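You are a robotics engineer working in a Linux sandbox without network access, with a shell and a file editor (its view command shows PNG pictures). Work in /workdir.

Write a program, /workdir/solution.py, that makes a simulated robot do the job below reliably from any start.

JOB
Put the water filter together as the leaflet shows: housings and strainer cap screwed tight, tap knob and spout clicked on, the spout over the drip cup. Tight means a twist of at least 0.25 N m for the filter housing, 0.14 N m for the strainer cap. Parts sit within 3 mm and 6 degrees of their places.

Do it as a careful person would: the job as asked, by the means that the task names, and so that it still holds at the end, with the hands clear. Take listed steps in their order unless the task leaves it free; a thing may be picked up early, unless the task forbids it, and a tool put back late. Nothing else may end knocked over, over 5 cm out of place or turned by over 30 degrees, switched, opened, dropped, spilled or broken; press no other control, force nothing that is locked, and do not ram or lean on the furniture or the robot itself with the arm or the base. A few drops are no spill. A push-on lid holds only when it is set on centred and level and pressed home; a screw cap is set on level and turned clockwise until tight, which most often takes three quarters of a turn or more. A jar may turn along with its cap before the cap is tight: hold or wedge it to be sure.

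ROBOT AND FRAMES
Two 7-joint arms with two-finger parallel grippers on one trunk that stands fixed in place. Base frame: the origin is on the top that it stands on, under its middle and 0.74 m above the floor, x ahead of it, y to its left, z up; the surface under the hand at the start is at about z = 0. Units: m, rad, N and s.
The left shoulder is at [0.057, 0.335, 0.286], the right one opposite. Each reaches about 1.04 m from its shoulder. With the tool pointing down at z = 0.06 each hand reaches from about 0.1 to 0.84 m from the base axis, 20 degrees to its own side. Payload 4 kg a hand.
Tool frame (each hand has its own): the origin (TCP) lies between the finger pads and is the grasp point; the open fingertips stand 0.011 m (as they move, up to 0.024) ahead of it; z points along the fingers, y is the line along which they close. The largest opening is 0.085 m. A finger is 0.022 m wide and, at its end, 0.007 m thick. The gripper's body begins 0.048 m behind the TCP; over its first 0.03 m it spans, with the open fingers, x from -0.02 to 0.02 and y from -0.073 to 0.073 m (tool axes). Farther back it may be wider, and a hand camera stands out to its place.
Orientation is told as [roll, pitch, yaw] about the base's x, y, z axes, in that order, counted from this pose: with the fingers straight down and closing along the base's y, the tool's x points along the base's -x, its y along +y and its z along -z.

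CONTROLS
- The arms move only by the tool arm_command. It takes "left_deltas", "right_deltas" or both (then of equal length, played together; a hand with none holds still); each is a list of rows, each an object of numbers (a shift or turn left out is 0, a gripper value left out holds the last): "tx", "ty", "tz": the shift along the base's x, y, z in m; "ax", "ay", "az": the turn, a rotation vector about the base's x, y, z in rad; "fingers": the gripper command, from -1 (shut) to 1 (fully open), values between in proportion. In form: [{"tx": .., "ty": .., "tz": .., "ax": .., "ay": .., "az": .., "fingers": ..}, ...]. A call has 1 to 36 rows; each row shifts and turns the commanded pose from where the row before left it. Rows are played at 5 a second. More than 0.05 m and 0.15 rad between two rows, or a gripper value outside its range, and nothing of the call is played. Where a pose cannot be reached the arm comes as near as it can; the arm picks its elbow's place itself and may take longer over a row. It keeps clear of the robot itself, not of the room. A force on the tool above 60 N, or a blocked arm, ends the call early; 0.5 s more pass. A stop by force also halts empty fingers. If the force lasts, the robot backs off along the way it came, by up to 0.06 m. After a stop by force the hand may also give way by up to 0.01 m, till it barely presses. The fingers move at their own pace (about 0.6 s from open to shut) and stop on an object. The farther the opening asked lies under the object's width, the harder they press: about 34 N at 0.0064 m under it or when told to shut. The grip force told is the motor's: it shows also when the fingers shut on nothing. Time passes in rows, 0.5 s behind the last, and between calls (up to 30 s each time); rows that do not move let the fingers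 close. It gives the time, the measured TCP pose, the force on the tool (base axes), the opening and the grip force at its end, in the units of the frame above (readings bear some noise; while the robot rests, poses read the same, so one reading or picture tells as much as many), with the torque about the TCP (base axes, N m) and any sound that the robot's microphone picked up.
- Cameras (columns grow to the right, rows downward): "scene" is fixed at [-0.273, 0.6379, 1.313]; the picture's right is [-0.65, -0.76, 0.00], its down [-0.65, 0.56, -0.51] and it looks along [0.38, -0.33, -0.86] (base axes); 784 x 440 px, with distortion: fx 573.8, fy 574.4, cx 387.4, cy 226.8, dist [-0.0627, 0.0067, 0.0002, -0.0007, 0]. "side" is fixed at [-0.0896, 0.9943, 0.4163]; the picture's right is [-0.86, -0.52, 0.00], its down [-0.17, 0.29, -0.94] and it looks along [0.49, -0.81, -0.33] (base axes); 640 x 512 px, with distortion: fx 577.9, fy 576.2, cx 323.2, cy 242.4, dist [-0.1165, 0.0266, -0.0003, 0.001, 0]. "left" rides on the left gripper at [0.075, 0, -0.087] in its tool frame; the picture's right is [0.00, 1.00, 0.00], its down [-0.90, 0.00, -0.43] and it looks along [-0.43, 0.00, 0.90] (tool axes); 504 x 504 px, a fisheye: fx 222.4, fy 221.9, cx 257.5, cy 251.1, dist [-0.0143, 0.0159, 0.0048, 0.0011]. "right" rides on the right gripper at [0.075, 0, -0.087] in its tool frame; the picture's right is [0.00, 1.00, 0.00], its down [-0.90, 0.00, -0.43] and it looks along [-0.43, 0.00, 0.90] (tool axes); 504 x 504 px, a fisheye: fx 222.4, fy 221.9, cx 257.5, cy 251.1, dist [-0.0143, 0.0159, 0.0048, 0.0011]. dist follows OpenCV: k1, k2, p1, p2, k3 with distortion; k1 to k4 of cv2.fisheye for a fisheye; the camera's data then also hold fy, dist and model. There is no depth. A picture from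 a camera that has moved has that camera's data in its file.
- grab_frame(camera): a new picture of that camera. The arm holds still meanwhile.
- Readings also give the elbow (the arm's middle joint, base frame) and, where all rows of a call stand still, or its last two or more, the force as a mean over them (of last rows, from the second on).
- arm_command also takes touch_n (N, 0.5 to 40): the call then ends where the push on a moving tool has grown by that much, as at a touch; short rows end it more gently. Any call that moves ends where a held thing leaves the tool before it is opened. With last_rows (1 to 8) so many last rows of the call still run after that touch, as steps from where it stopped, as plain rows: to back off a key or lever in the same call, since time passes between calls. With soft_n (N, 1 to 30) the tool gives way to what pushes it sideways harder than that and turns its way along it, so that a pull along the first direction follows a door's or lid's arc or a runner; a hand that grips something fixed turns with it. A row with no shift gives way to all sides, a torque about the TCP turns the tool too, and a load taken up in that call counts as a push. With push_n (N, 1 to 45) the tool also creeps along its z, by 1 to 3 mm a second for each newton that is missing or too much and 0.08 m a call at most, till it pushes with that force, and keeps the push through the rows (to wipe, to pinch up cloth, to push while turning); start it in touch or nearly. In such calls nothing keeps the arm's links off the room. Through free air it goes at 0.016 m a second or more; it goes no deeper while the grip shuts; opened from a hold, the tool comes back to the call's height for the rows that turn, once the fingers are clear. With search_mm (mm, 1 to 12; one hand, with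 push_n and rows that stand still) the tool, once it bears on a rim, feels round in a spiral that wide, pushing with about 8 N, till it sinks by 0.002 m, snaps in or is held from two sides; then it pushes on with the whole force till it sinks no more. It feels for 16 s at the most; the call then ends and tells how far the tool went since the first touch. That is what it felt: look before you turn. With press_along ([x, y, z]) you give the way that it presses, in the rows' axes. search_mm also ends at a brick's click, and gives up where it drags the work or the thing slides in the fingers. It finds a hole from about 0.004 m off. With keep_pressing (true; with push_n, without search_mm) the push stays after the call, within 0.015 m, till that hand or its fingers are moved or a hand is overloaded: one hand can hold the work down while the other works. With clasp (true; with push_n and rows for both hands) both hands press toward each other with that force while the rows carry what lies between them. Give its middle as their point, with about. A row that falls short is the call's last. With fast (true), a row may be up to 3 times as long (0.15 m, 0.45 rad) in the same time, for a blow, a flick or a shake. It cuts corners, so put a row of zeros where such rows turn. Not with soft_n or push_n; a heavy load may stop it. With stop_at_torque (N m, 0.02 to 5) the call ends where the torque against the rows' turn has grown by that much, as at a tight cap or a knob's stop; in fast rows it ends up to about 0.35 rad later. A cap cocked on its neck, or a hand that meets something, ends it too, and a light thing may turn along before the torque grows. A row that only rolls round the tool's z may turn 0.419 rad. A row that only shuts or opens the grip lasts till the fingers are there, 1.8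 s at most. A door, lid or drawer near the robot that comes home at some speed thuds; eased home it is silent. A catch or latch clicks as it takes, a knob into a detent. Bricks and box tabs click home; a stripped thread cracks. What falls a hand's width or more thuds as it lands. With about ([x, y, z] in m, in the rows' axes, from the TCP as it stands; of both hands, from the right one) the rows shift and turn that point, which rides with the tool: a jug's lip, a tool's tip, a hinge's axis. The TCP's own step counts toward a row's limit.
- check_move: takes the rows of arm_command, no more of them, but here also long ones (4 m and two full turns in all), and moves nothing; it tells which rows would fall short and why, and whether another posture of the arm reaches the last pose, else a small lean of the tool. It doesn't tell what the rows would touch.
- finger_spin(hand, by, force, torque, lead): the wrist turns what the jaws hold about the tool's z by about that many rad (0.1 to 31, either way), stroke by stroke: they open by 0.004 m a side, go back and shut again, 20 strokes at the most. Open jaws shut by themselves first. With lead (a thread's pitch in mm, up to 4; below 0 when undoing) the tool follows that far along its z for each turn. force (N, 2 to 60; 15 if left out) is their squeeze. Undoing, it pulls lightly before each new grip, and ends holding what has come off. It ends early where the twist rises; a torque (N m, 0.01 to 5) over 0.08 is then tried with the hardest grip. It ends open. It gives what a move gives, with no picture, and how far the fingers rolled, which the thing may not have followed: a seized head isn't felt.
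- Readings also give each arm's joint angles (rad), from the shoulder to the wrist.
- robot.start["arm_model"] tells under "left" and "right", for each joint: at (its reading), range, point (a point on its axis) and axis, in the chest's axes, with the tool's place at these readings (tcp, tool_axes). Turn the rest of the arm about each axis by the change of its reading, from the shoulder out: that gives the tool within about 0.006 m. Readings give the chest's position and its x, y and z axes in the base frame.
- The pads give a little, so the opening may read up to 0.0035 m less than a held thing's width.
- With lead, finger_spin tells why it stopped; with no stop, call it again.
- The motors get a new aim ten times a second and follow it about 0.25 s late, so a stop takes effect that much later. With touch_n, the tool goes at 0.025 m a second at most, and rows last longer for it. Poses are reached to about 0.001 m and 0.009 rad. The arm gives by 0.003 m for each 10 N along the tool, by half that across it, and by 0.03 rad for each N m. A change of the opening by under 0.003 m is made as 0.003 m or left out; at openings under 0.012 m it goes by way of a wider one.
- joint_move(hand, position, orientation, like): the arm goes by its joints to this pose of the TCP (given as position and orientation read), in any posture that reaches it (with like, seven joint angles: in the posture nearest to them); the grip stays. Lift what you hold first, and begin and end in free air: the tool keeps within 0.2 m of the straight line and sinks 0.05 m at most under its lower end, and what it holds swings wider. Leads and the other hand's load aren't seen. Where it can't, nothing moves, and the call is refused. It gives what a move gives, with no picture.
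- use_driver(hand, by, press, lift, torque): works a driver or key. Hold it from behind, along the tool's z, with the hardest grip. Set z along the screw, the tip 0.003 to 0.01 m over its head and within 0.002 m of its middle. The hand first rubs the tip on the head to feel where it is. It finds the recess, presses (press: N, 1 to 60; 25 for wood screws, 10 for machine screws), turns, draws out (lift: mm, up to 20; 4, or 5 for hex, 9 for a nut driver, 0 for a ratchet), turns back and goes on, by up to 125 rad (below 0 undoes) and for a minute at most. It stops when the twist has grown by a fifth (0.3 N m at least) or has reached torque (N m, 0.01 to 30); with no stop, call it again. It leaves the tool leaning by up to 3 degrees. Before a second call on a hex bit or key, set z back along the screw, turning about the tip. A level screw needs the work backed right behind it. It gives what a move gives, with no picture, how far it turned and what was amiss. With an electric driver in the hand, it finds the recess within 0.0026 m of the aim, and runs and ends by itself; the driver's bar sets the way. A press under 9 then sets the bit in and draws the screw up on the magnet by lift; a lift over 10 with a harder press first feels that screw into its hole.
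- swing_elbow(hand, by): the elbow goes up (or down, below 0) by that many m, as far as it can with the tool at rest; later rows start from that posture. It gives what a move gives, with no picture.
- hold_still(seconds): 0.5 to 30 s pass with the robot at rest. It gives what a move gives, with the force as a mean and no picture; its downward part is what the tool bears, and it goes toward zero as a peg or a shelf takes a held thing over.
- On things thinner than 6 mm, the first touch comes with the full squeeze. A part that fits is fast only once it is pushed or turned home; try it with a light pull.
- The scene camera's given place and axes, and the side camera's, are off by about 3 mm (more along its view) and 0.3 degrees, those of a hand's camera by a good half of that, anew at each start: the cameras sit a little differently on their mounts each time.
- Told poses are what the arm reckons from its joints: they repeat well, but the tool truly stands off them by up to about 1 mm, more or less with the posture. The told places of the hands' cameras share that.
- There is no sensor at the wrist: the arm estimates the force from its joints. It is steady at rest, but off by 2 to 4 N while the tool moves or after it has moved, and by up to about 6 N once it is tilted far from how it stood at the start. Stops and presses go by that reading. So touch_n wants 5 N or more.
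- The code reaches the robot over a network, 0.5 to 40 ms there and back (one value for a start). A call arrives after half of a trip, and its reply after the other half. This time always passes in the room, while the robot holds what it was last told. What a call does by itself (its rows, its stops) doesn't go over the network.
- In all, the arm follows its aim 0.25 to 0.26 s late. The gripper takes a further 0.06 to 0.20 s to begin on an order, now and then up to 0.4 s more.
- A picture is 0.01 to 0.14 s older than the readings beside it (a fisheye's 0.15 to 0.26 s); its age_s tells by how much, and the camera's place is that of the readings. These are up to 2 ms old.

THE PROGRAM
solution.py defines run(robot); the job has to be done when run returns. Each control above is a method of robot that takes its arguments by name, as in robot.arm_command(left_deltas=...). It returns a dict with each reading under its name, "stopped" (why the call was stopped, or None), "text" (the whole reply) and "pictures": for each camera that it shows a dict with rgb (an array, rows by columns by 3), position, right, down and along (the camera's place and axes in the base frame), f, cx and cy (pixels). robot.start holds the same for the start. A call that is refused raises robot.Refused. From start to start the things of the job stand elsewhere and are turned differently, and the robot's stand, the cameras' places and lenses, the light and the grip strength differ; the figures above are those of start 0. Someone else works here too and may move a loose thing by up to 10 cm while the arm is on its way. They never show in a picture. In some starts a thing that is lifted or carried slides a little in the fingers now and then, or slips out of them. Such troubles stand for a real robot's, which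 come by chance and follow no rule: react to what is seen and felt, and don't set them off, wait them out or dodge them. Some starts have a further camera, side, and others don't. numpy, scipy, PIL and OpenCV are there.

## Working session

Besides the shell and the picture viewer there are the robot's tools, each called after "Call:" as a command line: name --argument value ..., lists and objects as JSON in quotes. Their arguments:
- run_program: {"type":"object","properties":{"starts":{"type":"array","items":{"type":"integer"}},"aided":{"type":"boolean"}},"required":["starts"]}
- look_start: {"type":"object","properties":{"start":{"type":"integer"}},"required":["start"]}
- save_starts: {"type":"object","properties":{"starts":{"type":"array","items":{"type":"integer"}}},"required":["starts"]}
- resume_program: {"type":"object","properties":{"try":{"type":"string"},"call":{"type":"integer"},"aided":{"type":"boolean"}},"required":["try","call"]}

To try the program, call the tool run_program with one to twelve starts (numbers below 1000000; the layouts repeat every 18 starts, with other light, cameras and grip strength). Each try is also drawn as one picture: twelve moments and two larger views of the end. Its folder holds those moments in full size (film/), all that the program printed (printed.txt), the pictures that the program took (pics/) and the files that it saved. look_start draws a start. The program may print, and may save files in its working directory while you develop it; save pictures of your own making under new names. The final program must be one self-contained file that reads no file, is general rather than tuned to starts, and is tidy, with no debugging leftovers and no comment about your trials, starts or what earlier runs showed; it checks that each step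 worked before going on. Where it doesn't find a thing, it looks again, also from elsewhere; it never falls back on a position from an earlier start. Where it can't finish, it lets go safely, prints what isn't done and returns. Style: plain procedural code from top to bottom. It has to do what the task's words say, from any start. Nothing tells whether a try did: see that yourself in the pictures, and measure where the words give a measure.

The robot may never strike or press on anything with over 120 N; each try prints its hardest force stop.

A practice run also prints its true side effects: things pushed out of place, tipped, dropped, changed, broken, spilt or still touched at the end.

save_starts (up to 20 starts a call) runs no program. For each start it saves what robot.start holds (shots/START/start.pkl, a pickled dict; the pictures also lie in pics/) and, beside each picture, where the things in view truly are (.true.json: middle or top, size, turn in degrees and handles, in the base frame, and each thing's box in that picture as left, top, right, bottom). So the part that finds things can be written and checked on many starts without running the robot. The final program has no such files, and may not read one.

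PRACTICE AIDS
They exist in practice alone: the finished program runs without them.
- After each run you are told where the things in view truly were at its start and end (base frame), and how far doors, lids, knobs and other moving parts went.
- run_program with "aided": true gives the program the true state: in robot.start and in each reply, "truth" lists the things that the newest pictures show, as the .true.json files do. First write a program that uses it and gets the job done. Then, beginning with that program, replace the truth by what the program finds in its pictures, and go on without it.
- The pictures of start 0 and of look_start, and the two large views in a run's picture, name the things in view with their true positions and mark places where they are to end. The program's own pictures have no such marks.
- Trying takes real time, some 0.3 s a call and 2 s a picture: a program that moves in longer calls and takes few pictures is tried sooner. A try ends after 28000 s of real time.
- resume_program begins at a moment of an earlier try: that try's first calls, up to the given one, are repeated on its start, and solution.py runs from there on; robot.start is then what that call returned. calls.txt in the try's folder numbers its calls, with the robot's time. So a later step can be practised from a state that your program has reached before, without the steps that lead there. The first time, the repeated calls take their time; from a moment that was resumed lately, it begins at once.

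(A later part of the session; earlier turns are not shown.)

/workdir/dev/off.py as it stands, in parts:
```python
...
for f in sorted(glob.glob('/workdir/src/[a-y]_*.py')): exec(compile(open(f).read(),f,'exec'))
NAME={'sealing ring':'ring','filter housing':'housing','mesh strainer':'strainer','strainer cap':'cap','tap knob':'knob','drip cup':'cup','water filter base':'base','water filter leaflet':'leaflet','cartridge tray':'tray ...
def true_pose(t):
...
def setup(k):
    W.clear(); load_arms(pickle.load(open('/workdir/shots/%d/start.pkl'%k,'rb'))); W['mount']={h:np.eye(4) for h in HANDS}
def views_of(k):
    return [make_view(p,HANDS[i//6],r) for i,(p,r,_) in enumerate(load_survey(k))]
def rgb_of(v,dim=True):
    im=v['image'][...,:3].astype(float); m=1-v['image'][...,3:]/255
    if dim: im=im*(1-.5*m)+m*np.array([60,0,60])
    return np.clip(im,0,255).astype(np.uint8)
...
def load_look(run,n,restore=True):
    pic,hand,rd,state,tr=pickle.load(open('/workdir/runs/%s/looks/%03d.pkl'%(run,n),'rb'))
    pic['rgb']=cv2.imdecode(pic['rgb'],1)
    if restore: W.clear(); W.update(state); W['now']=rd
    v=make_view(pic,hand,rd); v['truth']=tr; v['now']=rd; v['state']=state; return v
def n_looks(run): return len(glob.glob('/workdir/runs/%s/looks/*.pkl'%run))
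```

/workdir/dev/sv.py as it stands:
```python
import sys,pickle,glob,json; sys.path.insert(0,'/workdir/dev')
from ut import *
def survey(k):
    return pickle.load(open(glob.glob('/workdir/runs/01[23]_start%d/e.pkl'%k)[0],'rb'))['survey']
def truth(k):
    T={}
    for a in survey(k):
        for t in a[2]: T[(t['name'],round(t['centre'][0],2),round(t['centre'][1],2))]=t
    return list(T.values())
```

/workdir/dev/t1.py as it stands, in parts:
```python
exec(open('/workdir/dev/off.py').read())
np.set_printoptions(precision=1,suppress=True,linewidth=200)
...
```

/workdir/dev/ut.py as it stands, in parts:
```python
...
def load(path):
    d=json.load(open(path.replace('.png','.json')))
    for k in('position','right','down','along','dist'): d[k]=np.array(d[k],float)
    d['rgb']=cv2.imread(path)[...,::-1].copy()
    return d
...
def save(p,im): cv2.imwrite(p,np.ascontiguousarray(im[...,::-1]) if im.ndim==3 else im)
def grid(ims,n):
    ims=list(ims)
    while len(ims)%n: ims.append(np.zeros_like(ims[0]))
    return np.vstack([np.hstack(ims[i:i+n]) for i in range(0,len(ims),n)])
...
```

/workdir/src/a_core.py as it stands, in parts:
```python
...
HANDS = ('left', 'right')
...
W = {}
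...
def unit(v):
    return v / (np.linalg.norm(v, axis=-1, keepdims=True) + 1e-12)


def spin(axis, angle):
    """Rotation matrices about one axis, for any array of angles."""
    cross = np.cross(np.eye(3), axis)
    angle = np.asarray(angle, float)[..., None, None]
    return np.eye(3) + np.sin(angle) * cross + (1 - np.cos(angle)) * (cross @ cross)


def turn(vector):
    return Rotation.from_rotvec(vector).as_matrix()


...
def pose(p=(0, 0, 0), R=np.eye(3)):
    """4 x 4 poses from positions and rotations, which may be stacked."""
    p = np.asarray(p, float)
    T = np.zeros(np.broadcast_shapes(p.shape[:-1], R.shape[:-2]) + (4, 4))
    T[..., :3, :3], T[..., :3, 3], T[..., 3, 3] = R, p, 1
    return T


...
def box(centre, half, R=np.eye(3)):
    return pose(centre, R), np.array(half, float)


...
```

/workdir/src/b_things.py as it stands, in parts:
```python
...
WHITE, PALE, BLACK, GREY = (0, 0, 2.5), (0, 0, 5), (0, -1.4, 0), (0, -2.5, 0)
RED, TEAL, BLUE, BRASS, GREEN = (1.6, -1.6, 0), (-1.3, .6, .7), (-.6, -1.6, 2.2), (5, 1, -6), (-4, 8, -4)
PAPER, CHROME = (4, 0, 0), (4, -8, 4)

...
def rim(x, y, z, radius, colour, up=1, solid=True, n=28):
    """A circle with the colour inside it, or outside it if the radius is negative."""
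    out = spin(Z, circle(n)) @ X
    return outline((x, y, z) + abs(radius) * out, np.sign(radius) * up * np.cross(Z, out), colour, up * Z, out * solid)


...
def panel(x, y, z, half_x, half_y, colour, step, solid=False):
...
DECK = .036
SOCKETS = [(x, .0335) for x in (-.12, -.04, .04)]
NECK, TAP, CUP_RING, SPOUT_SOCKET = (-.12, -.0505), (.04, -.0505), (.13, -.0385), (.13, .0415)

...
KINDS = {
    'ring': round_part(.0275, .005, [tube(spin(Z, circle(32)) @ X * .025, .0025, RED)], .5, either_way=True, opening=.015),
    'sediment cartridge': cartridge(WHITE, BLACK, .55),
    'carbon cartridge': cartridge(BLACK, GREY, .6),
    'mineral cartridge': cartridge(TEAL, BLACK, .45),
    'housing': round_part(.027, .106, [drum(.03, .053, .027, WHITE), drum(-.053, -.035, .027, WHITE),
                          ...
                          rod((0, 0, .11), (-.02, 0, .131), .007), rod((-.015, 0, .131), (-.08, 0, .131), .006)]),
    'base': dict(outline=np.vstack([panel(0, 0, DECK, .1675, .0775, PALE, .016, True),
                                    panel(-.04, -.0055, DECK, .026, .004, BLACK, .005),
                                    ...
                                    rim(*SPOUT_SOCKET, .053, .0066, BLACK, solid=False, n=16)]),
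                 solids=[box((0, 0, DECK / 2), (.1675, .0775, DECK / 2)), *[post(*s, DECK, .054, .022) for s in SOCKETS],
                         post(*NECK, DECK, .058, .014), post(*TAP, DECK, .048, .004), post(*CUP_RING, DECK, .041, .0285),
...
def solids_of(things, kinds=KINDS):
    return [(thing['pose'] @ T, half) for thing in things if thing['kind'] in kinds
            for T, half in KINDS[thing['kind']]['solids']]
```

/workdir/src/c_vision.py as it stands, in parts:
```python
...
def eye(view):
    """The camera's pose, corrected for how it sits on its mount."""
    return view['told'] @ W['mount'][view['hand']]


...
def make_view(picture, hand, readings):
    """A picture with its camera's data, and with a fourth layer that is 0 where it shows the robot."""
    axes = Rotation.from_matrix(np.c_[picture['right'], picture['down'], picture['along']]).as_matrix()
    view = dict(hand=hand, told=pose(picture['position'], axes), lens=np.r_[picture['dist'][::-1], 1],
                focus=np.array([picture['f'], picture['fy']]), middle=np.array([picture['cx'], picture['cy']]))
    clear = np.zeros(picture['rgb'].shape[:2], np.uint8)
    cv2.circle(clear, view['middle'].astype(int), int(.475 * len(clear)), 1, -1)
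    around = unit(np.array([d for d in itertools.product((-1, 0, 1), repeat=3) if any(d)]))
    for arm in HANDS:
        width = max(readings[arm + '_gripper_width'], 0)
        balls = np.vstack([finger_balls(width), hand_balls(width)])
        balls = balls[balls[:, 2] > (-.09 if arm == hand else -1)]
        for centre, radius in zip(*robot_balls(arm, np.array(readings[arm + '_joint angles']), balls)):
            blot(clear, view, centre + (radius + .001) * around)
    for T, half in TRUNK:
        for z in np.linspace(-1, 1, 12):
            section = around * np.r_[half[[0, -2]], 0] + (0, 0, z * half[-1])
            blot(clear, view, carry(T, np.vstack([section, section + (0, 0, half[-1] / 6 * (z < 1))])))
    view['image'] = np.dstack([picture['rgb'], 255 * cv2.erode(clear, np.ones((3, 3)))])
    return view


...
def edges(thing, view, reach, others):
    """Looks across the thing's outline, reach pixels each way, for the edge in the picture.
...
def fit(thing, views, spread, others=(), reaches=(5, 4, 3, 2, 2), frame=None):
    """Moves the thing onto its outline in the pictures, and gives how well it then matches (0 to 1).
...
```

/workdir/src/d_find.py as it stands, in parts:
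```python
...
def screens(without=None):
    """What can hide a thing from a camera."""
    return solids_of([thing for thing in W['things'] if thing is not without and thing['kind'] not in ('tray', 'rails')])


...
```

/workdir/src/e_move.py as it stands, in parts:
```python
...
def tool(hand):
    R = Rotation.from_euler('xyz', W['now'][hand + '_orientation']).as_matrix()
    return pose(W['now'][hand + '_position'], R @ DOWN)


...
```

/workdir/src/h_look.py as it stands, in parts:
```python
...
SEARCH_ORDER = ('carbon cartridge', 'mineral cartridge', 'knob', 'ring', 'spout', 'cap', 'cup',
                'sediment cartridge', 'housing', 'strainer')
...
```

```bash
cd /workdir; cat > dev/ba.py <<'EOF'
# bundle adjustment of the base model
__name__='x'; exec(open('/workdir/dev/off.py').read())
import scipy.sparse as sp, scipy.sparse.linalg as spl
np.set_printoptions(precision=2,suppress=True,linewidth=200)
def groups():
    rows=KINDS['base']['outline']; G={}
    def side(r): 
        o=np.cross(r[3:6],r[6:9]); return ['+x','-x','+y','-y'][int(np.argmax([o[0],-o[0],o[1],-o[1]]))]
    for r in rows:
        p=r[:3]
        if abs(p[2]-DECK)<.0015 and (abs(p[0])>.15 or abs(p[1])>.07): k='deck'+side(r)
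        elif abs(p[2]-DECK)<.0015: k=('black' if p[0]<0 else 'teal')+side(r)
        else: k=min([('s1',SOCKETS[0]),('s2',SOCKETS[1]),('s3',SOCKETS[2]),('neck',NECK),('cupr',CUP_RING),('spsock',SPOUT_SOCKET)],key=lambda a:np.hypot(*(p[:2]-a[1])))[0]
        G.setdefault(k,[]).append(r)
    return {k:np.array(v) for k,v in G.items()}
def datasets():
    D=[]
    for k in range(18):
        setup(k); V=views_of(k); th=[true_pose(t) for t in truth(k)]; b=[t for t in th if t['kind']=='base'][0]
        o=solids_of([t for t in th if t['kind'] not in('base','tray')])
        D.append(('s%d'%k,b['pose'],[(v,o) for v in V if np.linalg.norm(v['told'][:3,3]-b['pose'][:3,3])<.55]))
    for run in RUNS:
        L=[];b=None
        for n in range(min(n_looks(run),150)):
            v=load_look(run,n)
            tb=[t for t in v['truth'] if t['name']=='water filter base']
            if not tb or n<12 or v['told'][2,3]>.36: continue
            if b is None: b=true_pose(tb[0])['pose']; t0=tb[0]
            if tb[0]['centre']!=t0['centre'] or np.linalg.norm(v['told'][:3,3]-b[:3,3])>.36: continue
            for t in W['things']:
                if 'held' in t: t['pose']=tool(v['hand'])@t['held']
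            L.append((v,screens(W['base'])))
        D.append((run,b,L))
    return D
RUNS=sys.argv[1:] or ['018_start0','018_start3','018_start5','018_start12']
G=groups(); names=list(G); D=datasets(); print([len(d[2]) for d in D])
for k in G: KINDS['g'+k]=dict(outline=G[k])
nv=sum(len(d[2]) for d in D); N=4*len(G)+15*len(D)+6*nv
x=np.zeros(N); sig=np.r_[np.tile((.002,.002,.002,.002),len(G)),np.tile(np.r_[.003,.003,.02,np.tile((.001,.001,.002,.002,.002,.002),2)],len(D)),np.tile((.0005,)*3+(.001,)*3,nv)]
for gi,k in enumerate(names):
    if k[-2] in '+-': sig[4*gi:4*gi+2]=1e-7
    if k.startswith(('black','teal')): sig[4*gi+2]=.0003
def moved(k,p):
    r=G[k].copy(); o=unit(np.cross(r[:,3:6],r[:,6:9])); r[:,:3]+=p[:3]+o*p[3]; return r
for it,reach in enumerate((3,2,2,2)):
    R=[];C=[];Vv=[];B=[];n=0;vi=0;res={k:[] for k in names}
    for gi,k in enumerate(names): KINDS['g'+k]['outline']=moved(k,x[4*gi:4*gi+4])
    for di,(nm,T0,L) in enumerate(D):
        o=4*len(G)+15*di; T=pose((*x[o:o+2],0))@T0@pose(R=spin(Z,x[o+2]))
        for v,oth in L:
            m=o+3+6*HANDS.index(v['hand']); e=4*len(G)+15*len(D)+6*vi; vi+=1
            mm=x[m:m+6]+x[e:e+6]; W['mount']={v['hand']:pose(mm[:3],turn(mm[3:]))}; E=eye(v)
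            for gi,k in enumerate(names):
                P,out,px,off,cl=edges(dict(kind='g'+k,pose=T),v,reach,oth)
                ok=cl>.25
                if not ok.any(): continue
                P,out,px,off,cl=P[ok],out[ok],px[ok],off[ok],cl[ok]
                w=cl/np.sqrt(1+(off/.6)**2)/.6; ol=out@T[:3,:3]
                Pl=(P-T[:3,3])@T[:3,:3]; rows=KINDS['g'+k]['outline']; j=np.linalg.norm(Pl[:,None]-rows[:,:3],axis=2).argmin(1); rad=unit(np.cross(rows[j,3:6],rows[j,6:9]))
                Jc=-np.hstack([out@E[:3,:3],np.cross(P-E[:3,3],out)@E[:3,:3]])
                J=np.hstack([ol,(ol*rad).sum(1)[:,None],out[:,:2],np.cross(P-T[:3,3],out)[:,2:],Jc,Jc])/px[:,None]*w[:,None]
                cols=np.r_[4*gi:4*gi+4,o:o+3,m:m+6,e:e+6]
                R.append(np.repeat(np.arange(n,n+len(J)),19));C.append(np.tile(cols,len(J)));Vv.append(J.ravel());B.append(off*w);n+=len(J); res[k]+=list(off)
    A=sp.csr_matrix((np.concatenate(Vv),(np.concatenate(R),np.concatenate(C))),(n,N)); b=np.concatenate(B)
    x+=spl.spsolve((A.T@A+sp.diags(1/sig**2)).tocsc(),A.T@b-x/sig**2)
for gi,k in enumerate(names): print('%-8s'%k,'dx dy dz dout',x[4*gi:4*gi+4]*1000,'n',len(res[k]),'mad %.2f'%(1.48*np.median(np.abs(res[k]))))
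M=np.array([x[4*len(G)+15*di:4*len(G)+15*di+15] for di in range(len(D))])*1000
print('mean',M.mean(0)); print('std ',M.std(0))
for d,m in zip(D[18:],M[18:]): print(d[0],m)
print('view std',x[4*len(G)+15*len(D):].reshape(-1,6).std(0)*1000)
pickle.dump({d[0]:(d[1],m/1000) for d,m in zip(D,M)},open('/tmp/ba.pkl','wb'))
EOF
time python dev/ba.py
```

```text
[6, 6, 6, 7, 6, 6, 6, 6, 6, 7, 6, 6, 6, 7, 6, 6, 6, 6, 10, 13, 15, 14]
deck+x   dx dy dz dout [-0.    0.   -3.03 -1.08] n 899 mad 0.22
deck+y   dx dy dz dout [-0.   -0.   -3.91 -0.45] n 1874 mad 0.17
deck-x   dx dy dz dout [ 0.    0.   -3.2  -0.78] n 855 mad 0.15
deck-y   dx dy dz dout [ 0.    0.   -4.36 -0.31] n 1556 mad 0.29
black+x  dx dy dz dout [-0.    0.   -0.01 -0.24] n 261 mad 0.19
black+y  dx dy dz dout [-0.   -0.   -0.18 -0.12] n 1256 mad 0.19
black-x  dx dy dz dout [ 0.    0.    0.04 -0.34] n 238 mad 0.18
black-y  dx dy dz dout [ 0.    0.    0.14 -0.66] n 1247 mad 0.21
teal+x   dx dy dz dout [-0.   -0.   -0.08 -0.24] n 248 mad 0.24
teal+y   dx dy dz dout [-0.    0.   -0.07  0.04] n 1325 mad 0.20
teal-x   dx dy dz dout [ 0.    0.   -0.03 -0.24] n 265 mad 0.19
teal-y   dx dy dz dout [-0.    0.   -0.11 -0.54] n 1305 mad 0.15
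s1       dx dy dz dout [-0.07  0.42 -0.79 -2.51] n 1339 mad 0.41
s2       dx dy dz dout [-0.21  0.41 -0.97 -2.57] n 1422 mad 0.42
s3       dx dy dz dout [-0.25  0.42 -1.24 -2.48] n 1317 mad 0.48
neck     dx dy dz dout [ 0.1   0.52 -0.47 -0.17] n 1814 mad 0.27
cupr     dx dy dz dout [-0.24  0.17 -2.15 -0.4 ] n 1730 mad 0.37
spsock   dx dy dz dout [-0.37  0.18 -0.95 -0.2 ] n 2032 mad 0.43
mean [ 0.3   0.2  -1.4   0.67  0.77  0.78 -0.62  0.71 -0.25  0.58  0.41 -0.14 -0.28  0.21 -0.07]
std  [0.71 0.57 4.25 1.02 0.81 1.93 1.44 1.03 1.81 0.7  0.8  1.85 1.38 1.34 1.27]
018_start0 [ 0.26  0.59 -4.94  0.65  0.98 -1.44 -0.69  1.    1.66  0.88  0.86 -3.33 -2.21 -0.34 -0.75]
018_start3 [ 0.45 -0.56 -1.45  3.37  2.42  1.9  -1.65 -0.26 -1.25  0.71  1.31 -0.64  2.53 -2.02 -1.12]
018_start5 [ 0.11  0.4  -0.15 -0.27  1.32  4.23  1.78  1.73 -0.57 -0.5  -0.67  0.36  2.52 -1.53  1.76]
018_start12 [-0.29  0.13 -0.69  0.    0.    0.    0.    0.    0.    0.69 -0.94  2.33  0.09 -0.01 -2.65]
view std [0.19 0.21 0.19 0.33 0.32 0.27]
real	0m20.751s
user	0m19.668s
sys	0m0.572s
```

```bash
cd /workdir; cat > dev/ov.py <<'EOF'
# ov.py RUN n [n..] : looks with the known things overlaid
__name__='x'; exec(open('/workdir/dev/off.py').read())
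ims=[]
for a in sys.argv[2:]:
    v=load_look(sys.argv[1],int(a))
    for t in W['things']:
        if 'held' in t: t['pose']=tool(v['hand'])@t['held']
    im=rgb_of(v,False); im=cv2.resize(im,None,fx=2,fy=2,interpolation=cv2.INTER_CUBIC); ims.append(im[60:760,100:920])
save('/workdir/dev/a.png',grid(ims,2))
EOF
python dev/ov.py 018_start3 12 13 25 26
```

```text
(no output)
```

View /workdir/dev/a.png

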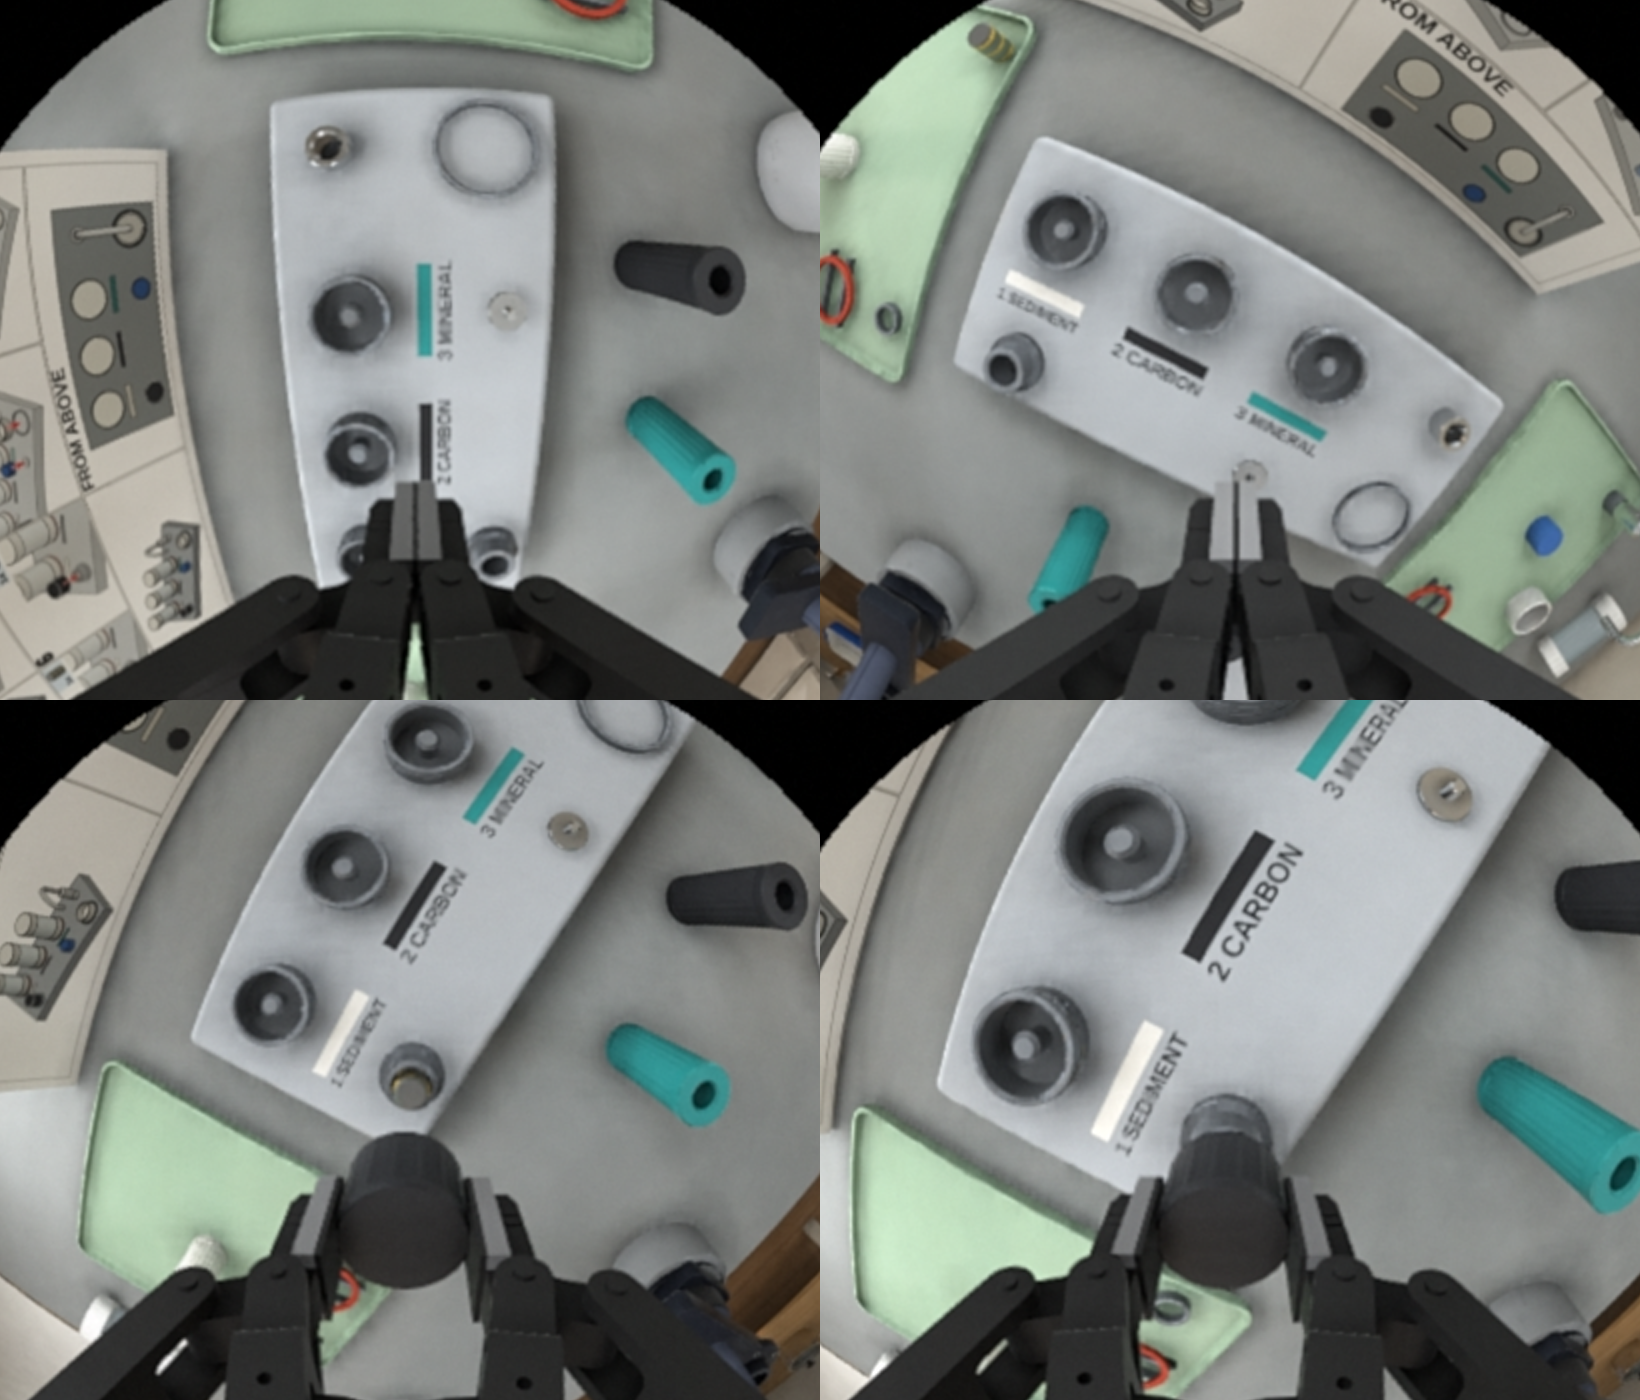

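```bash
cd /workdir; python - <<'EOF'
s=open('src/b_things.py').read()
s=s.replace("SOCKETS = [(x, .0335) for x in (-.12, -.04, .04)]","SOCKETS = [(x, .034) for x in (-.12, -.04, .04)]")
s=s.replace("(-.12, -.0505), (.04, -.0505), (.13, -.0385), (.13, .0415)","(-.12, -.05), (.04, -.05), (.13, -.038), (.13, .042)")
old=s[s.index("    'base': dict(outline="):s.index("                 solids=[box((0, 0, DECK / 2)")]
new='''    'base': dict(outline=np.vstack([panel(0, 0, DECK - .0036, .1667, .0771, PALE, .016, True),
                                    *[panel(x, -.005, DECK, .0258, .0037, colour, .005)
                                      for (x, _), colour in zip(SOCKETS, (CREAM, BLACK, TEAL))],
                                    *[rim(*place, .053, .0185, GREY, solid=False, n=20) for place in SOCKETS],
                                    *[rim(*place, .048, .0045, WHITE, n=12) for place in SOCKETS],
                                    rim(*NECK, .0575, .0092, GREY, solid=False, n=16),
                                    rim(*CUP_RING, .039, .028, GREY),
                                    rim(*SPOUT_SOCKET, .052, .0064, BLACK, solid=False, n=16)]),
'''
s=s.replace(old,new).replace("PAPER, CHROME = (4, 0, 0), (4, -8, 4)","PAPER, CREAM, CHROME = (4, 0, 0), (8, 0, -5), (4, -8, 4)")
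open('src/b_things.py','w').write(s)
s=open('dev/ba.py').read()
s=s.replace("if abs(p[2]-DECK)<.0015 and (abs(p[0])>.15 or abs(p[1])>.07)","if p[2]<DECK-.001")
s=s.replace("k=('black' if p[0]<0 else 'teal')+side(r)","k=('cream' if p[0]<-.08 else 'black' if p[0]<0 else 'teal')+side(r)")
s=s.replace("        G.setdefault(k","        if k[0]=='s' and k!='spsock' and p[2]<.05: k='peg'+k\n        G.setdefault(k").replace("('black','teal')","('black','teal','cream')")
s=s.replace("if k[-2] in '+-': sig[4*gi:4*gi+2]=1e-7","if k[-2] in '+-': sig[4*gi:4*gi+2]=1e-7\n    else: sig[4*gi:4*gi+2]=.0003")
s=s.replace("'n',len(res[k])","'of',tot[k],'n',len(res[k])").replace("res={k:[] for k in names}","res={k:[] for k in names}; tot={k:0 for k in names}").replace("ok=cl>.25","ok=cl>.25; tot[k]+=len(cl)")
open('dev/ba.py','w').write(s)
EOF
python dev/ba.py
```

```text
[6, 6, 6, 7, 6, 6, 6, 6, 6, 7, 6, 6, 6, 7, 6, 6, 6, 6, 10, 13, 15, 14]
deck+x   dx dy dz dout [-0.   -0.    0.37 -0.03] of 930 n 900 mad 0.23
deck+y   dx dy dz dout [ 0.   -0.   -0.34 -0.02] of 1878 n 1847 mad 0.17
deck-x   dx dy dz dout [ 0.   -0.    0.35 -0.08] of 863 n 856 mad 0.17
deck-y   dx dy dz dout [-0.   -0.   -0.85  0.11] of 1594 n 1542 mad 0.31
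cream+x  dx dy dz dout [ 0.   -0.    0.03  0.56] of 247 n 247 mad 0.20
cream+y  dx dy dz dout [ 0.    0.   -0.06  0.36] of 1267 n 1219 mad 0.24
cream-x  dx dy dz dout [-0.    0.    0.19  0.17] of 249 n 244 mad 0.23
cream-y  dx dy dz dout [ 0.   -0.   -0.55  1.4 ] of 1271 n 1254 mad 0.47
black+x  dx dy dz dout [ 0.   -0.   -0.08  0.07] of 261 n 261 mad 0.19
black+y  dx dy dz dout [ 0.   -0.   -0.21 -0.31] of 1254 n 1224 mad 0.18
black-x  dx dy dz dout [ 0.   -0.   -0.   -0.26] of 238 n 237 mad 0.19
black-y  dx dy dz dout [-0.   -0.    0.14  0.11] of 1246 n 1229 mad 0.22
teal+x   dx dy dz dout [ 0.   -0.   -0.07  0.06] of 259 n 253 mad 0.23
teal+y   dx dy dz dout [ 0.   -0.   -0.09 -0.15] of 1330 n 1312 mad 0.23
teal-x   dx dy dz dout [ 0.    0.   -0.04 -0.18] of 276 n 267 mad 0.20
teal-y   dx dy dz dout [-0.   -0.   -0.09  0.23] of 1313 n 1296 mad 0.17
s1       dx dy dz dout [ 0.12  0.01  0.73 -0.25] of 2500 n 2466 mad 0.37
s2       dx dy dz dout [ 0.03  0.    0.53 -0.32] of 2570 n 2536 mad 0.37
s3       dx dy dz dout [-0.13 -0.02  0.51 -0.31] of 2474 n 2444 mad 0.37
pegs1    dx dy dz dout [0.2  0.2  1.35 0.19] of 762 n 754 mad 0.33
pegs2    dx dy dz dout [-0.    0.22  1.73  0.03] of 795 n 785 mad 0.35
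pegs3    dx dy dz dout [-0.24  0.21  1.87  0.04] of 746 n 737 mad 0.37
neck     dx dy dz dout [ 0.17  0.02 -0.03  0.04] of 1818 n 1813 mad 0.25
cupr     dx dy dz dout [-0.07 -0.28 -0.26 -0.03] of 1830 n 1724 mad 0.37
spsock   dx dy dz dout [-0.16 -0.26 -0.03  0.  ] of 2041 n 2034 mad 0.43
mean [ 0.32  0.27 -1.31  0.74  0.79  0.82 -0.63  0.54 -0.34  0.56  0.34 -0.18 -0.35  0.29 -0.04]
std  [0.67 0.61 4.28 0.98 0.85 1.95 1.56 1.05 1.86 0.71 0.81 1.89 1.45 1.3  1.41]
018_start0 [ 0.22  0.79 -5.19  0.76  1.16 -1.37 -0.07  0.55  1.64  1.08  1.14 -3.57 -1.7  -0.47 -0.9 ]
018_start3 [ 0.16 -0.37  0.01  2.97  2.59  1.83 -0.36 -0.89 -1.12  0.42  1.48 -0.62  2.74 -1.42 -2.46]
018_start5 [ 0.12  0.47 -0.45 -0.27  1.74  4.23  2.78  1.41 -0.31 -0.47 -0.6   0.32  2.82 -1.53  1.81]
018_start12 [-0.3   0.22 -0.49  0.    0.    0.    0.    0.    0.    0.7  -0.86  2.25  0.51 -0.14 -2.62]
view std [0.23 0.23 0.19 0.33 0.35 0.34]
```

```bash
cd /workdir; python - <<'EOF'
s=open('src/b_things.py').read()
old=s[s.index("    'base': dict(outline="):s.index("                 solids=[box((0, 0, DECK / 2)")]
new='''    'base': dict(outline=np.vstack([panel(0, 0, DECK - .0037, .1667, .0771, PALE, .016, True),
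                                    panel(-.04, -.0052, DECK, .0257, .0037, BLACK, .005),
                                    panel(.04, -.0052, DECK, .0257, .0037, TEAL, .005),
                                    *[rim(*place, .0536, .0182, GREY, solid=False, n=20) for place in SOCKETS],
                                    *[rim(*place, .0497, .0046, WHITE, n=12) for place in SOCKETS],
                                    rim(*NECK, .0575, .0092, GREY, solid=False, n=16),
                                    rim(*CUP_RING, .0388, .028, GREY),
                                    rim(*SPOUT_SOCKET, .052, .0064, BLACK, solid=False, n=16)]),
'''
s=s.replace(old,new).replace("PAPER, CREAM, CHROME = (4, 0, 0), (8, 0, -5), (4, -8, 4)","PAPER, CHROME = (4, 0, 0), (4, -8, 4)")
open('src/b_things.py','w').write(s)
s=open('src/c_vision.py').read()
s=s.replace("middle=np.array([picture['cx'], picture['cy']]))","middle=np.array([picture['cx'], picture['cy']]) - .5)")
open('src/c_vision.py','w').write(s)
EOF
python dev/ba.py | tail -28
cat > dev/ba2.py <<'EOF'
# adjustment of the parts' outlines (resting parts, true height), mounts from ba.py
__name__='x'; exec(open('/workdir/dev/off.py').read())
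np.set_printoptions(precision=2,suppress=True,linewidth=200)
BA=pickle.load(open('/tmp/ba.pkl','rb')); RUNS=[k for k in BA if k[0]=='0']
def mounts(nm): m=BA[nm][1]; return {h:pose(m[a:a+3],turn(m[a+3:a+6])) for h,a in zip(HANDS,(3,9))}
def exact(t):
    T=t['pose']; k=KINDS[t['kind']]
    if t['kind']=='spout': return t
    h=.0105 if t['kind']=='ring' else k['half'] if abs(T[2,2])>.9 else k['radius']
    fl=T[2,3]-h
    if abs(fl)<.0011: T[2,3]=h
    elif abs(fl-.004)<.0011: T[2,3]=h+.004
    else: return None
    return t
S={}
for k in range(18):
    setup(k); V=views_of(k); th=[true_pose(t) for t in truth(k)]
    for t in th:
        if t['kind'] in SEARCH_ORDER and exact(t):
            o=solids_of([u for u in th if u is not t and u['kind']!='tray'])
            S.setdefault(t['kind'],[]).append((mounts('s%d'%k),t,[v for v in V if np.linalg.norm(v['told'][:3,3]-t['pose'][:3,3])<.45],o,0))
for run in RUNS:
    for n in range(12,min(n_looks(run),150)):
        v=load_look(run,n)
        if v['told'][2,3]>.3: continue
        th=[true_pose(t) for t in v['truth']]
        for t in th:
            if t['kind'] in SEARCH_ORDER and np.linalg.norm(v['told'][:3,3]-t['pose'][:3,3])<.3 and exact(t):
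                S.setdefault(t['kind'],[]).append((mounts(run),t,[v],solids_of([u for u in th if u is not t and u['kind']!='tray']),1))
def groups(kind):
    G={}
    for r in KINDS[kind]['outline']:
        key=('tube r%.1f'%(r[15]*1000) if r[15]>0 else 'rim z%.1f r%.1f'%(r[2]*1000,np.hypot(*r[:2])*1000))
        G.setdefault(key,[]).append(r)
    return {k:np.array(v) for k,v in G.items()}
for kind in SEARCH_ORDER:
  G=groups(kind); names=list(G); KINDS[kind].pop('blurred',None)
  for close in (0,1):
    L=[s for s in S[kind] if s[4]==close and s[2]]; x=np.zeros(2*len(G))
    if not L: continue
    def moved(k,p):
        r=G[k].copy()
        if r[0,15]>0: r[:,15]+=p[1]
        else: r[:,2]+=p[0]; r[:,:2]+=unit(r[:,:2])*p[1]
        return r
    for reach in (3,2,2,2):
        for gi,k in enumerate(names): KINDS['g'+k]=dict(outline=moved(k,x[2*gi:2*gi+2]),**({'shiny':1} if kind=='spout' else {}))
        KINDS[kind]['outline']=np.vstack([KINDS['g'+k]['outline'] for k in names])
        H=np.eye(len(x))/.002**2; g=-x/.002**2; res={k:[] for k in names}; tot={k:0 for k in names}
        for M,t,V,o,_ in L:
            W['mount']=M; fit(t,V,(.003,.003,1e-5,1e-4,1e-4,.05),o,(reach,)); T=t['pose']; JJ=[];bb=[]
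            for v in V:
                for gi,k in enumerate(names):
                    P,out,px,off,cl=edges(dict(kind='g'+k,pose=T),v,reach,o); tot[k]+=len(cl); ok=cl>.25
                    P,out,px,off,cl=P[ok],out[ok],px[ok],off[ok],cl[ok]; w=cl/np.sqrt(1+(off/.6)**2)/.6
                    J=np.zeros((len(P),3+len(x))); J[:,:2]=out[:,:2]; J[:,2]=np.cross(P-T[:3,3],out)[:,2]; ol=out@T[:3,:3]
                    if G[k][0,15]>0: J[:,4+2*gi]=1
                    else: J[:,3+2*gi]=ol[:,2]; J[:,4+2*gi]=(unit(((P-T[:3,3])@T[:3,:3])[:,:2])*ol[:,:2]).sum(1)
                    JJ.append(J/px[:,None]*w[:,None]); bb.append(off*w); res[k]+=list(off)
            J=np.vstack(JJ); b=np.concatenate(bb); A=J.T@J; c=J.T@b; Ai=np.linalg.inv(A[:3,:3]+np.diag([1e5,1e5,100]))
            H+=A[3:,3:]-A[3:,:3]@Ai@A[:3,3:]; g+=c[3:]-A[3:,:3]@Ai@c[:3]
        x+=np.linalg.solve(H,g)
    print(kind,'close' if close else 'far',len(L))
    for gi,k in enumerate(names): print('    %-22s dz,dr'%k,x[2*gi:2*gi+2]*1000,'n %d/%d'%(len(res[k]),tot[k]),'mad %.2f'%(1.48*np.median(np.abs(res[k] or [0]))))
EOF
time python dev/ba2.py
```

```text
deck+x   dx dy dz dout [-0.    0.    0.53 -0.03] of 932 n 900 mad 0.24
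deck+y   dx dy dz dout [ 0.   -0.   -0.12 -0.05] of 1873 n 1868 mad 0.18
deck-x   dx dy dz dout [ 0.    0.    0.57 -0.14] of 865 n 859 mad 0.18
deck-y   dx dy dz dout [ 0.   -0.   -0.62  0.1 ] of 1595 n 1552 mad 0.29
black+x  dx dy dz dout [ 0.    0.   -0.05  0.18] of 260 n 260 mad 0.19
black+y  dx dy dz dout [-0.   -0.   -0.16 -0.11] of 1253 n 1251 mad 0.20
black-x  dx dy dz dout [ 0.    0.   -0.   -0.15] of 238 n 238 mad 0.19
black-y  dx dy dz dout [ 0.    0.    0.16 -0.07] of 1247 n 1247 mad 0.22
teal+x   dx dy dz dout [ 0.   -0.   -0.03  0.18] of 258 n 253 mad 0.23
teal+y   dx dy dz dout [ 0.    0.   -0.03  0.05] of 1328 n 1319 mad 0.23
teal-x   dx dy dz dout [ 0.    0.   -0.03 -0.07] of 278 n 267 mad 0.19
teal-y   dx dy dz dout [ 0.   -0.   -0.06  0.04] of 1316 n 1308 mad 0.18
s1       dx dy dz dout [ 0.13 -0.    0.14  0.04] of 2496 n 2479 mad 0.37
s2       dx dy dz dout [ 0.01 -0.02 -0.09 -0.01] of 2561 n 2539 mad 0.37
s3       dx dy dz dout [-0.13 -0.02 -0.09 -0.01] of 2471 n 2446 mad 0.37
pegs1    dx dy dz dout [ 0.19  0.18 -0.3   0.08] of 761 n 757 mad 0.33
pegs2    dx dy dz dout [-0.03  0.22  0.01 -0.04] of 793 n 787 mad 0.33
pegs3    dx dy dz dout [-0.24  0.24  0.19 -0.04] of 747 n 743 mad 0.37
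neck     dx dy dz dout [0.21 0.   0.01 0.03] of 1816 n 1814 mad 0.26
cupr     dx dy dz dout [-0.06 -0.28 -0.   -0.01] of 1829 n 1722 mad 0.37
spsock   dx dy dz dout [-0.16 -0.26  0.01 -0.  ] of 2032 n 2026 mad 0.43
mean [ 0.34  0.27 -1.17  0.44  0.42  0.54  0.25 -0.37 -0.61  0.19 -0.04 -0.2   0.81 -0.97 -0.16]
std  [0.68 0.61 4.27 1.04 0.88 1.99 1.63 1.09 1.85 0.71 0.8  1.91 1.52 1.37 1.39]
018_start0 [ 0.23  0.73 -4.48  0.57  0.9  -1.44  1.05 -0.68  0.9   0.76  0.82 -3.52 -0.81 -1.69 -1.25]
018_start3 [ 0.36 -0.4  -0.84  3.22  2.46  1.89  0.32 -1.73 -1.73  0.51  1.22 -0.6   4.2  -3.52 -1.73]
018_start5 [ 0.08  0.45  0.38 -0.58  1.56  4.29  4.25  0.25 -0.74 -0.63 -0.75  0.3   4.24 -2.86  1.15]
018_start12 [-0.27  0.22 -0.03  0.    0.    0.    0.    0.    0.    0.56 -1.01  2.26  1.87 -1.79 -3.29]
view std [0.2  0.21 0.2  0.33 0.32 0.27]
carbon cartridge far 17
    rim z47.5 r17.0        dz,dr [-1.64 -0.33] n 374/380 mad 0.18
    rim z-47.5 r17.0       dz,dr [ 0.56 -0.48] n 332/332 mad 0.16
    tube r17.0             dz,dr [ 0.   -0.59] n 593/600 mad 0.16
    rim z47.5 r6.5         dz,dr [-1.51  0.57] n 311/311 mad 0.37
    rim z-47.5 r6.5        dz,dr [0. 0.] n 0/0 mad 0.00
carbon cartridge close 18
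    rim z47.5 r17.0        dz,dr [ 0.1  -0.19] n 117/118 mad 0.12
    rim z-47.5 r17.0       dz,dr [ 2.67 -0.49] n 205/205 mad 0.12
    tube r17.0             dz,dr [ 0.   -0.47] n 367/372 mad 0.20
    rim z47.5 r6.5         dz,dr [-0.13  0.53] n 120/120 mad 0.26
    rim z-47.5 r6.5        dz,dr [0. 0.] n 0/0 mad 0.00
mineral cartridge far 18
    rim z47.5 r17.0        dz,dr [-1.79 -0.42] n 585/604 mad 0.29
    rim z-47.5 r17.0       dz,dr [-0.01 -0.7 ] n 561/584 mad 0.20
    tube r17.0             dz,dr [ 0.   -0.63] n 834/850 mad 0.22
    rim z47.5 r6.5         dz,dr [-1.74  0.39] n 506/506 mad 0.37
    rim z-47.5 r6.5        dz,dr [0. 0.] n 0/0 mad 0.00
mineral cartridge close 29
    rim z47.5 r17.0        dz,dr [-0.2  -0.37] n 301/303 mad 0.12
    rim z-47.5 r17.0       dz,dr [ 2.05 -0.55] n 331/335 mad 0.13
    tube r17.0             dz,dr [ 0.   -0.55] n 712/726 mad 0.16
    rim z47.5 r6.5         dz,dr [-0.73  0.5 ] n 265/265 mad 0.16
    rim z-47.5 r6.5        dz,dr [0. 0.] n 0/0 mad 0.00
knob far 18
    rim z11.0 r16.0        dz,dr [-0.83 -0.62] n 306/313 mad 0.12
    rim z-11.0 r16.0       dz,dr [ 0.72 -0.94] n 170/184 mad 0.16
    tube r16.0             dz,dr [ 0.   -0.58] n 17/18 mad 0.11
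knob close 6
    rim z11.0 r16.0        dz,dr [ 0.03 -0.6 ] n 92/95 mad 0.24
    rim z-11.0 r16.0       dz,dr [ 0.48 -0.75] n 55/57 mad 0.47
    tube r16.0             dz,dr [ 0.   -0.17] n 16/19 mad 0.27
ring far 42
    tube r2.5              dz,dr [0.   0.92] n 3954/4032 mad 0.26
ring close 36
    tube r2.5              dz,dr [0.   0.45] n 1962/2079 mad 0.21
spout far 17
    tube r5.0              dz,dr [ 0.   -0.82] n 818/888 mad 0.59
    rim z20.0 r11.0        dz,dr [-3.53 -1.1 ] n 201/250 mad 0.37
    tube r11.0             dz,dr [ 0.   -0.92] n 73/76 mad 0.67
    rim z55.0 r11.0        dz,dr [-3.93  0.  ] n 864/960 mad 0.43
spout close 6
    tube r5.0              dz,dr [ 0.   -0.88] n 63/99 mad 1.43
    rim z20.0 r11.0        dz,dr [ 0.01 -1.13] n 39/53 mad 0.26
    tube r11.0             dz,dr [ 0.   -0.34] n 27/38 mad 0.56
    rim z55.0 r11.0        dz,dr [-1.31 -0.24] n 112/142 mad 0.37
cap far 18
    rim z15.0 r18.0        dz,dr [-1.75 -0.21] n 536/540 mad 0.23
    rim z-15.0 r18.0       dz,dr [-0.53 -0.52] n 441/441 mad 0.22
    tube r18.0             dz,dr [ 0.   -0.23] n 160/160 mad 0.24
cap close 9
    rim z15.0 r18.0        dz,dr [-0.31 -0.25] n 92/92 mad 0.13
    rim z-15.0 r18.0       dz,dr [ 0.94 -0.41] n 76/77 mad 0.14
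    tube r18.0             dz,dr [ 0.   -0.13] n 52/52 mad 0.25
cup far 11
    rim z12.0 r24.0        dz,dr [-1.    0.72] n 416/420 mad 0.22
    rim z12.0 r20.5        dz,dr [-1.19 -0.58] n 420/420 mad 0.22
cup close 7
    rim z12.0 r24.0        dz,dr [-0.15 -0.  ] n 134/135 mad 0.22
    rim z12.0 r20.5        dz,dr [-0.01  0.28] n 133/133 mad 0.18
sediment cartridge far 18
    rim z47.5 r17.0        dz,dr [-0.89 -0.02] n 574/589 mad 0.29
    rim z-47.5 r17.0       dz,dr [ 2.14 -0.44] n 495/667 mad 0.59
    tube r17.0             dz,dr [ 0.   -0.29] n 848/1042 mad 0.37
    rim z47.5 r6.5         dz,dr [-1.36  0.26] n 496/497 mad 0.33
    rim z-47.5 r6.5        dz,dr [0. 0.] n 0/0 mad 0.00
sediment cartridge close 23
    rim z47.5 r17.0        dz,dr [-0.37 -0.27] n 263/263 mad 0.19
    rim z-47.5 r17.0       dz,dr [ 0.6  -0.35] n 254/266 mad 0.37
    tube r17.0             dz,dr [0.   0.06] n 317/369 mad 0.62
    rim z47.5 r6.5         dz,dr [-1.51  0.5 ] n 192/192 mad 0.22
    rim z-47.5 r6.5        dz,dr [0. 0.] n 0/0 mad 0.00
housing far 52
    rim z53.0 r27.0        dz,dr [ 0.53 -0.75] n 1000/1194 mad 0.27
    rim z30.0 r27.0        dz,dr [1.65 0.17] n 749/1216 mad 0.41
    tube r27.0             dz,dr [0.   0.25] n 810/955 mad 0.23
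    rim z-35.0 r27.0       dz,dr [ 0.5  -0.64] n 897/1255 mad 0.46
    rim z-53.0 r27.0       dz,dr [ 0.44 -0.41] n 1001/1178 mad 0.35
    rim z-53.0 r22.5       dz,dr [-0.17  2.24] n 314/743 mad 0.48
housing close 23
    rim z53.0 r27.0        dz,dr [-0.1  -0.35] n 70/110 mad 0.14
    rim z30.0 r27.0        dz,dr [0.78 0.05] n 89/176 mad 0.26
    tube r27.0             dz,dr [0.   0.39] n 82/113 mad 0.19
    rim z-35.0 r27.0       dz,dr [-0.55  0.  ] n 118/169 mad 0.31
    rim z-53.0 r27.0       dz,dr [-0.24  0.06] n 110/138 mad 0.21
    rim z-53.0 r22.5       dz,dr [0.36 0.17] n 76/128 mad 0.52
strainer far 18
    rim z-11.5 r8.5        dz,dr [ 9.72 -4.99] n 256/302 mad 0.67
    rim z-14.5 r8.5        dz,dr [1.75 0.58] n 288/290 mad 0.39
    rim z1.5 r8.5          dz,dr [ 6.3  -3.48] n 283/299 mad 0.48
    rim z-1.5 r8.5         dz,dr [-8.83  0.97] n 290/290 mad 0.37
    rim z14.5 r8.5         dz,dr [-4.23 -2.96] n 284/297 mad 0.46
    rim z11.5 r8.5         dz,dr [-11.97   2.18] n 264/288 mad 0.70
    tube r8.5              dz,dr [0.   0.78] n 187/242 mad 0.45
strainer close 4
    rim z-11.5 r8.5        dz,dr [ 0.11 -0.31] n 1/14 mad 2.05
    rim z-14.5 r8.5        dz,dr [-1.09 -0.28] n 14/14 mad 0.49
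    rim z1.5 r8.5          dz,dr [ 0.02 -1.31] n 5/16 mad 0.30
    rim z-1.5 r8.5         dz,dr [-0.46  0.96] n 15/16 mad 0.64
    rim z14.5 r8.5         dz,dr [ 0.06 -1.33] n 14/19 mad 0.16
    rim z11.5 r8.5         dz,dr [1.62 1.22] n 11/19 mad 0.80
    tube r8.5              dz,dr [0.   0.52] n 17/20 mad 0.86
real	0m23.904s
user	0m23.700s
sys	0m0.187s
```

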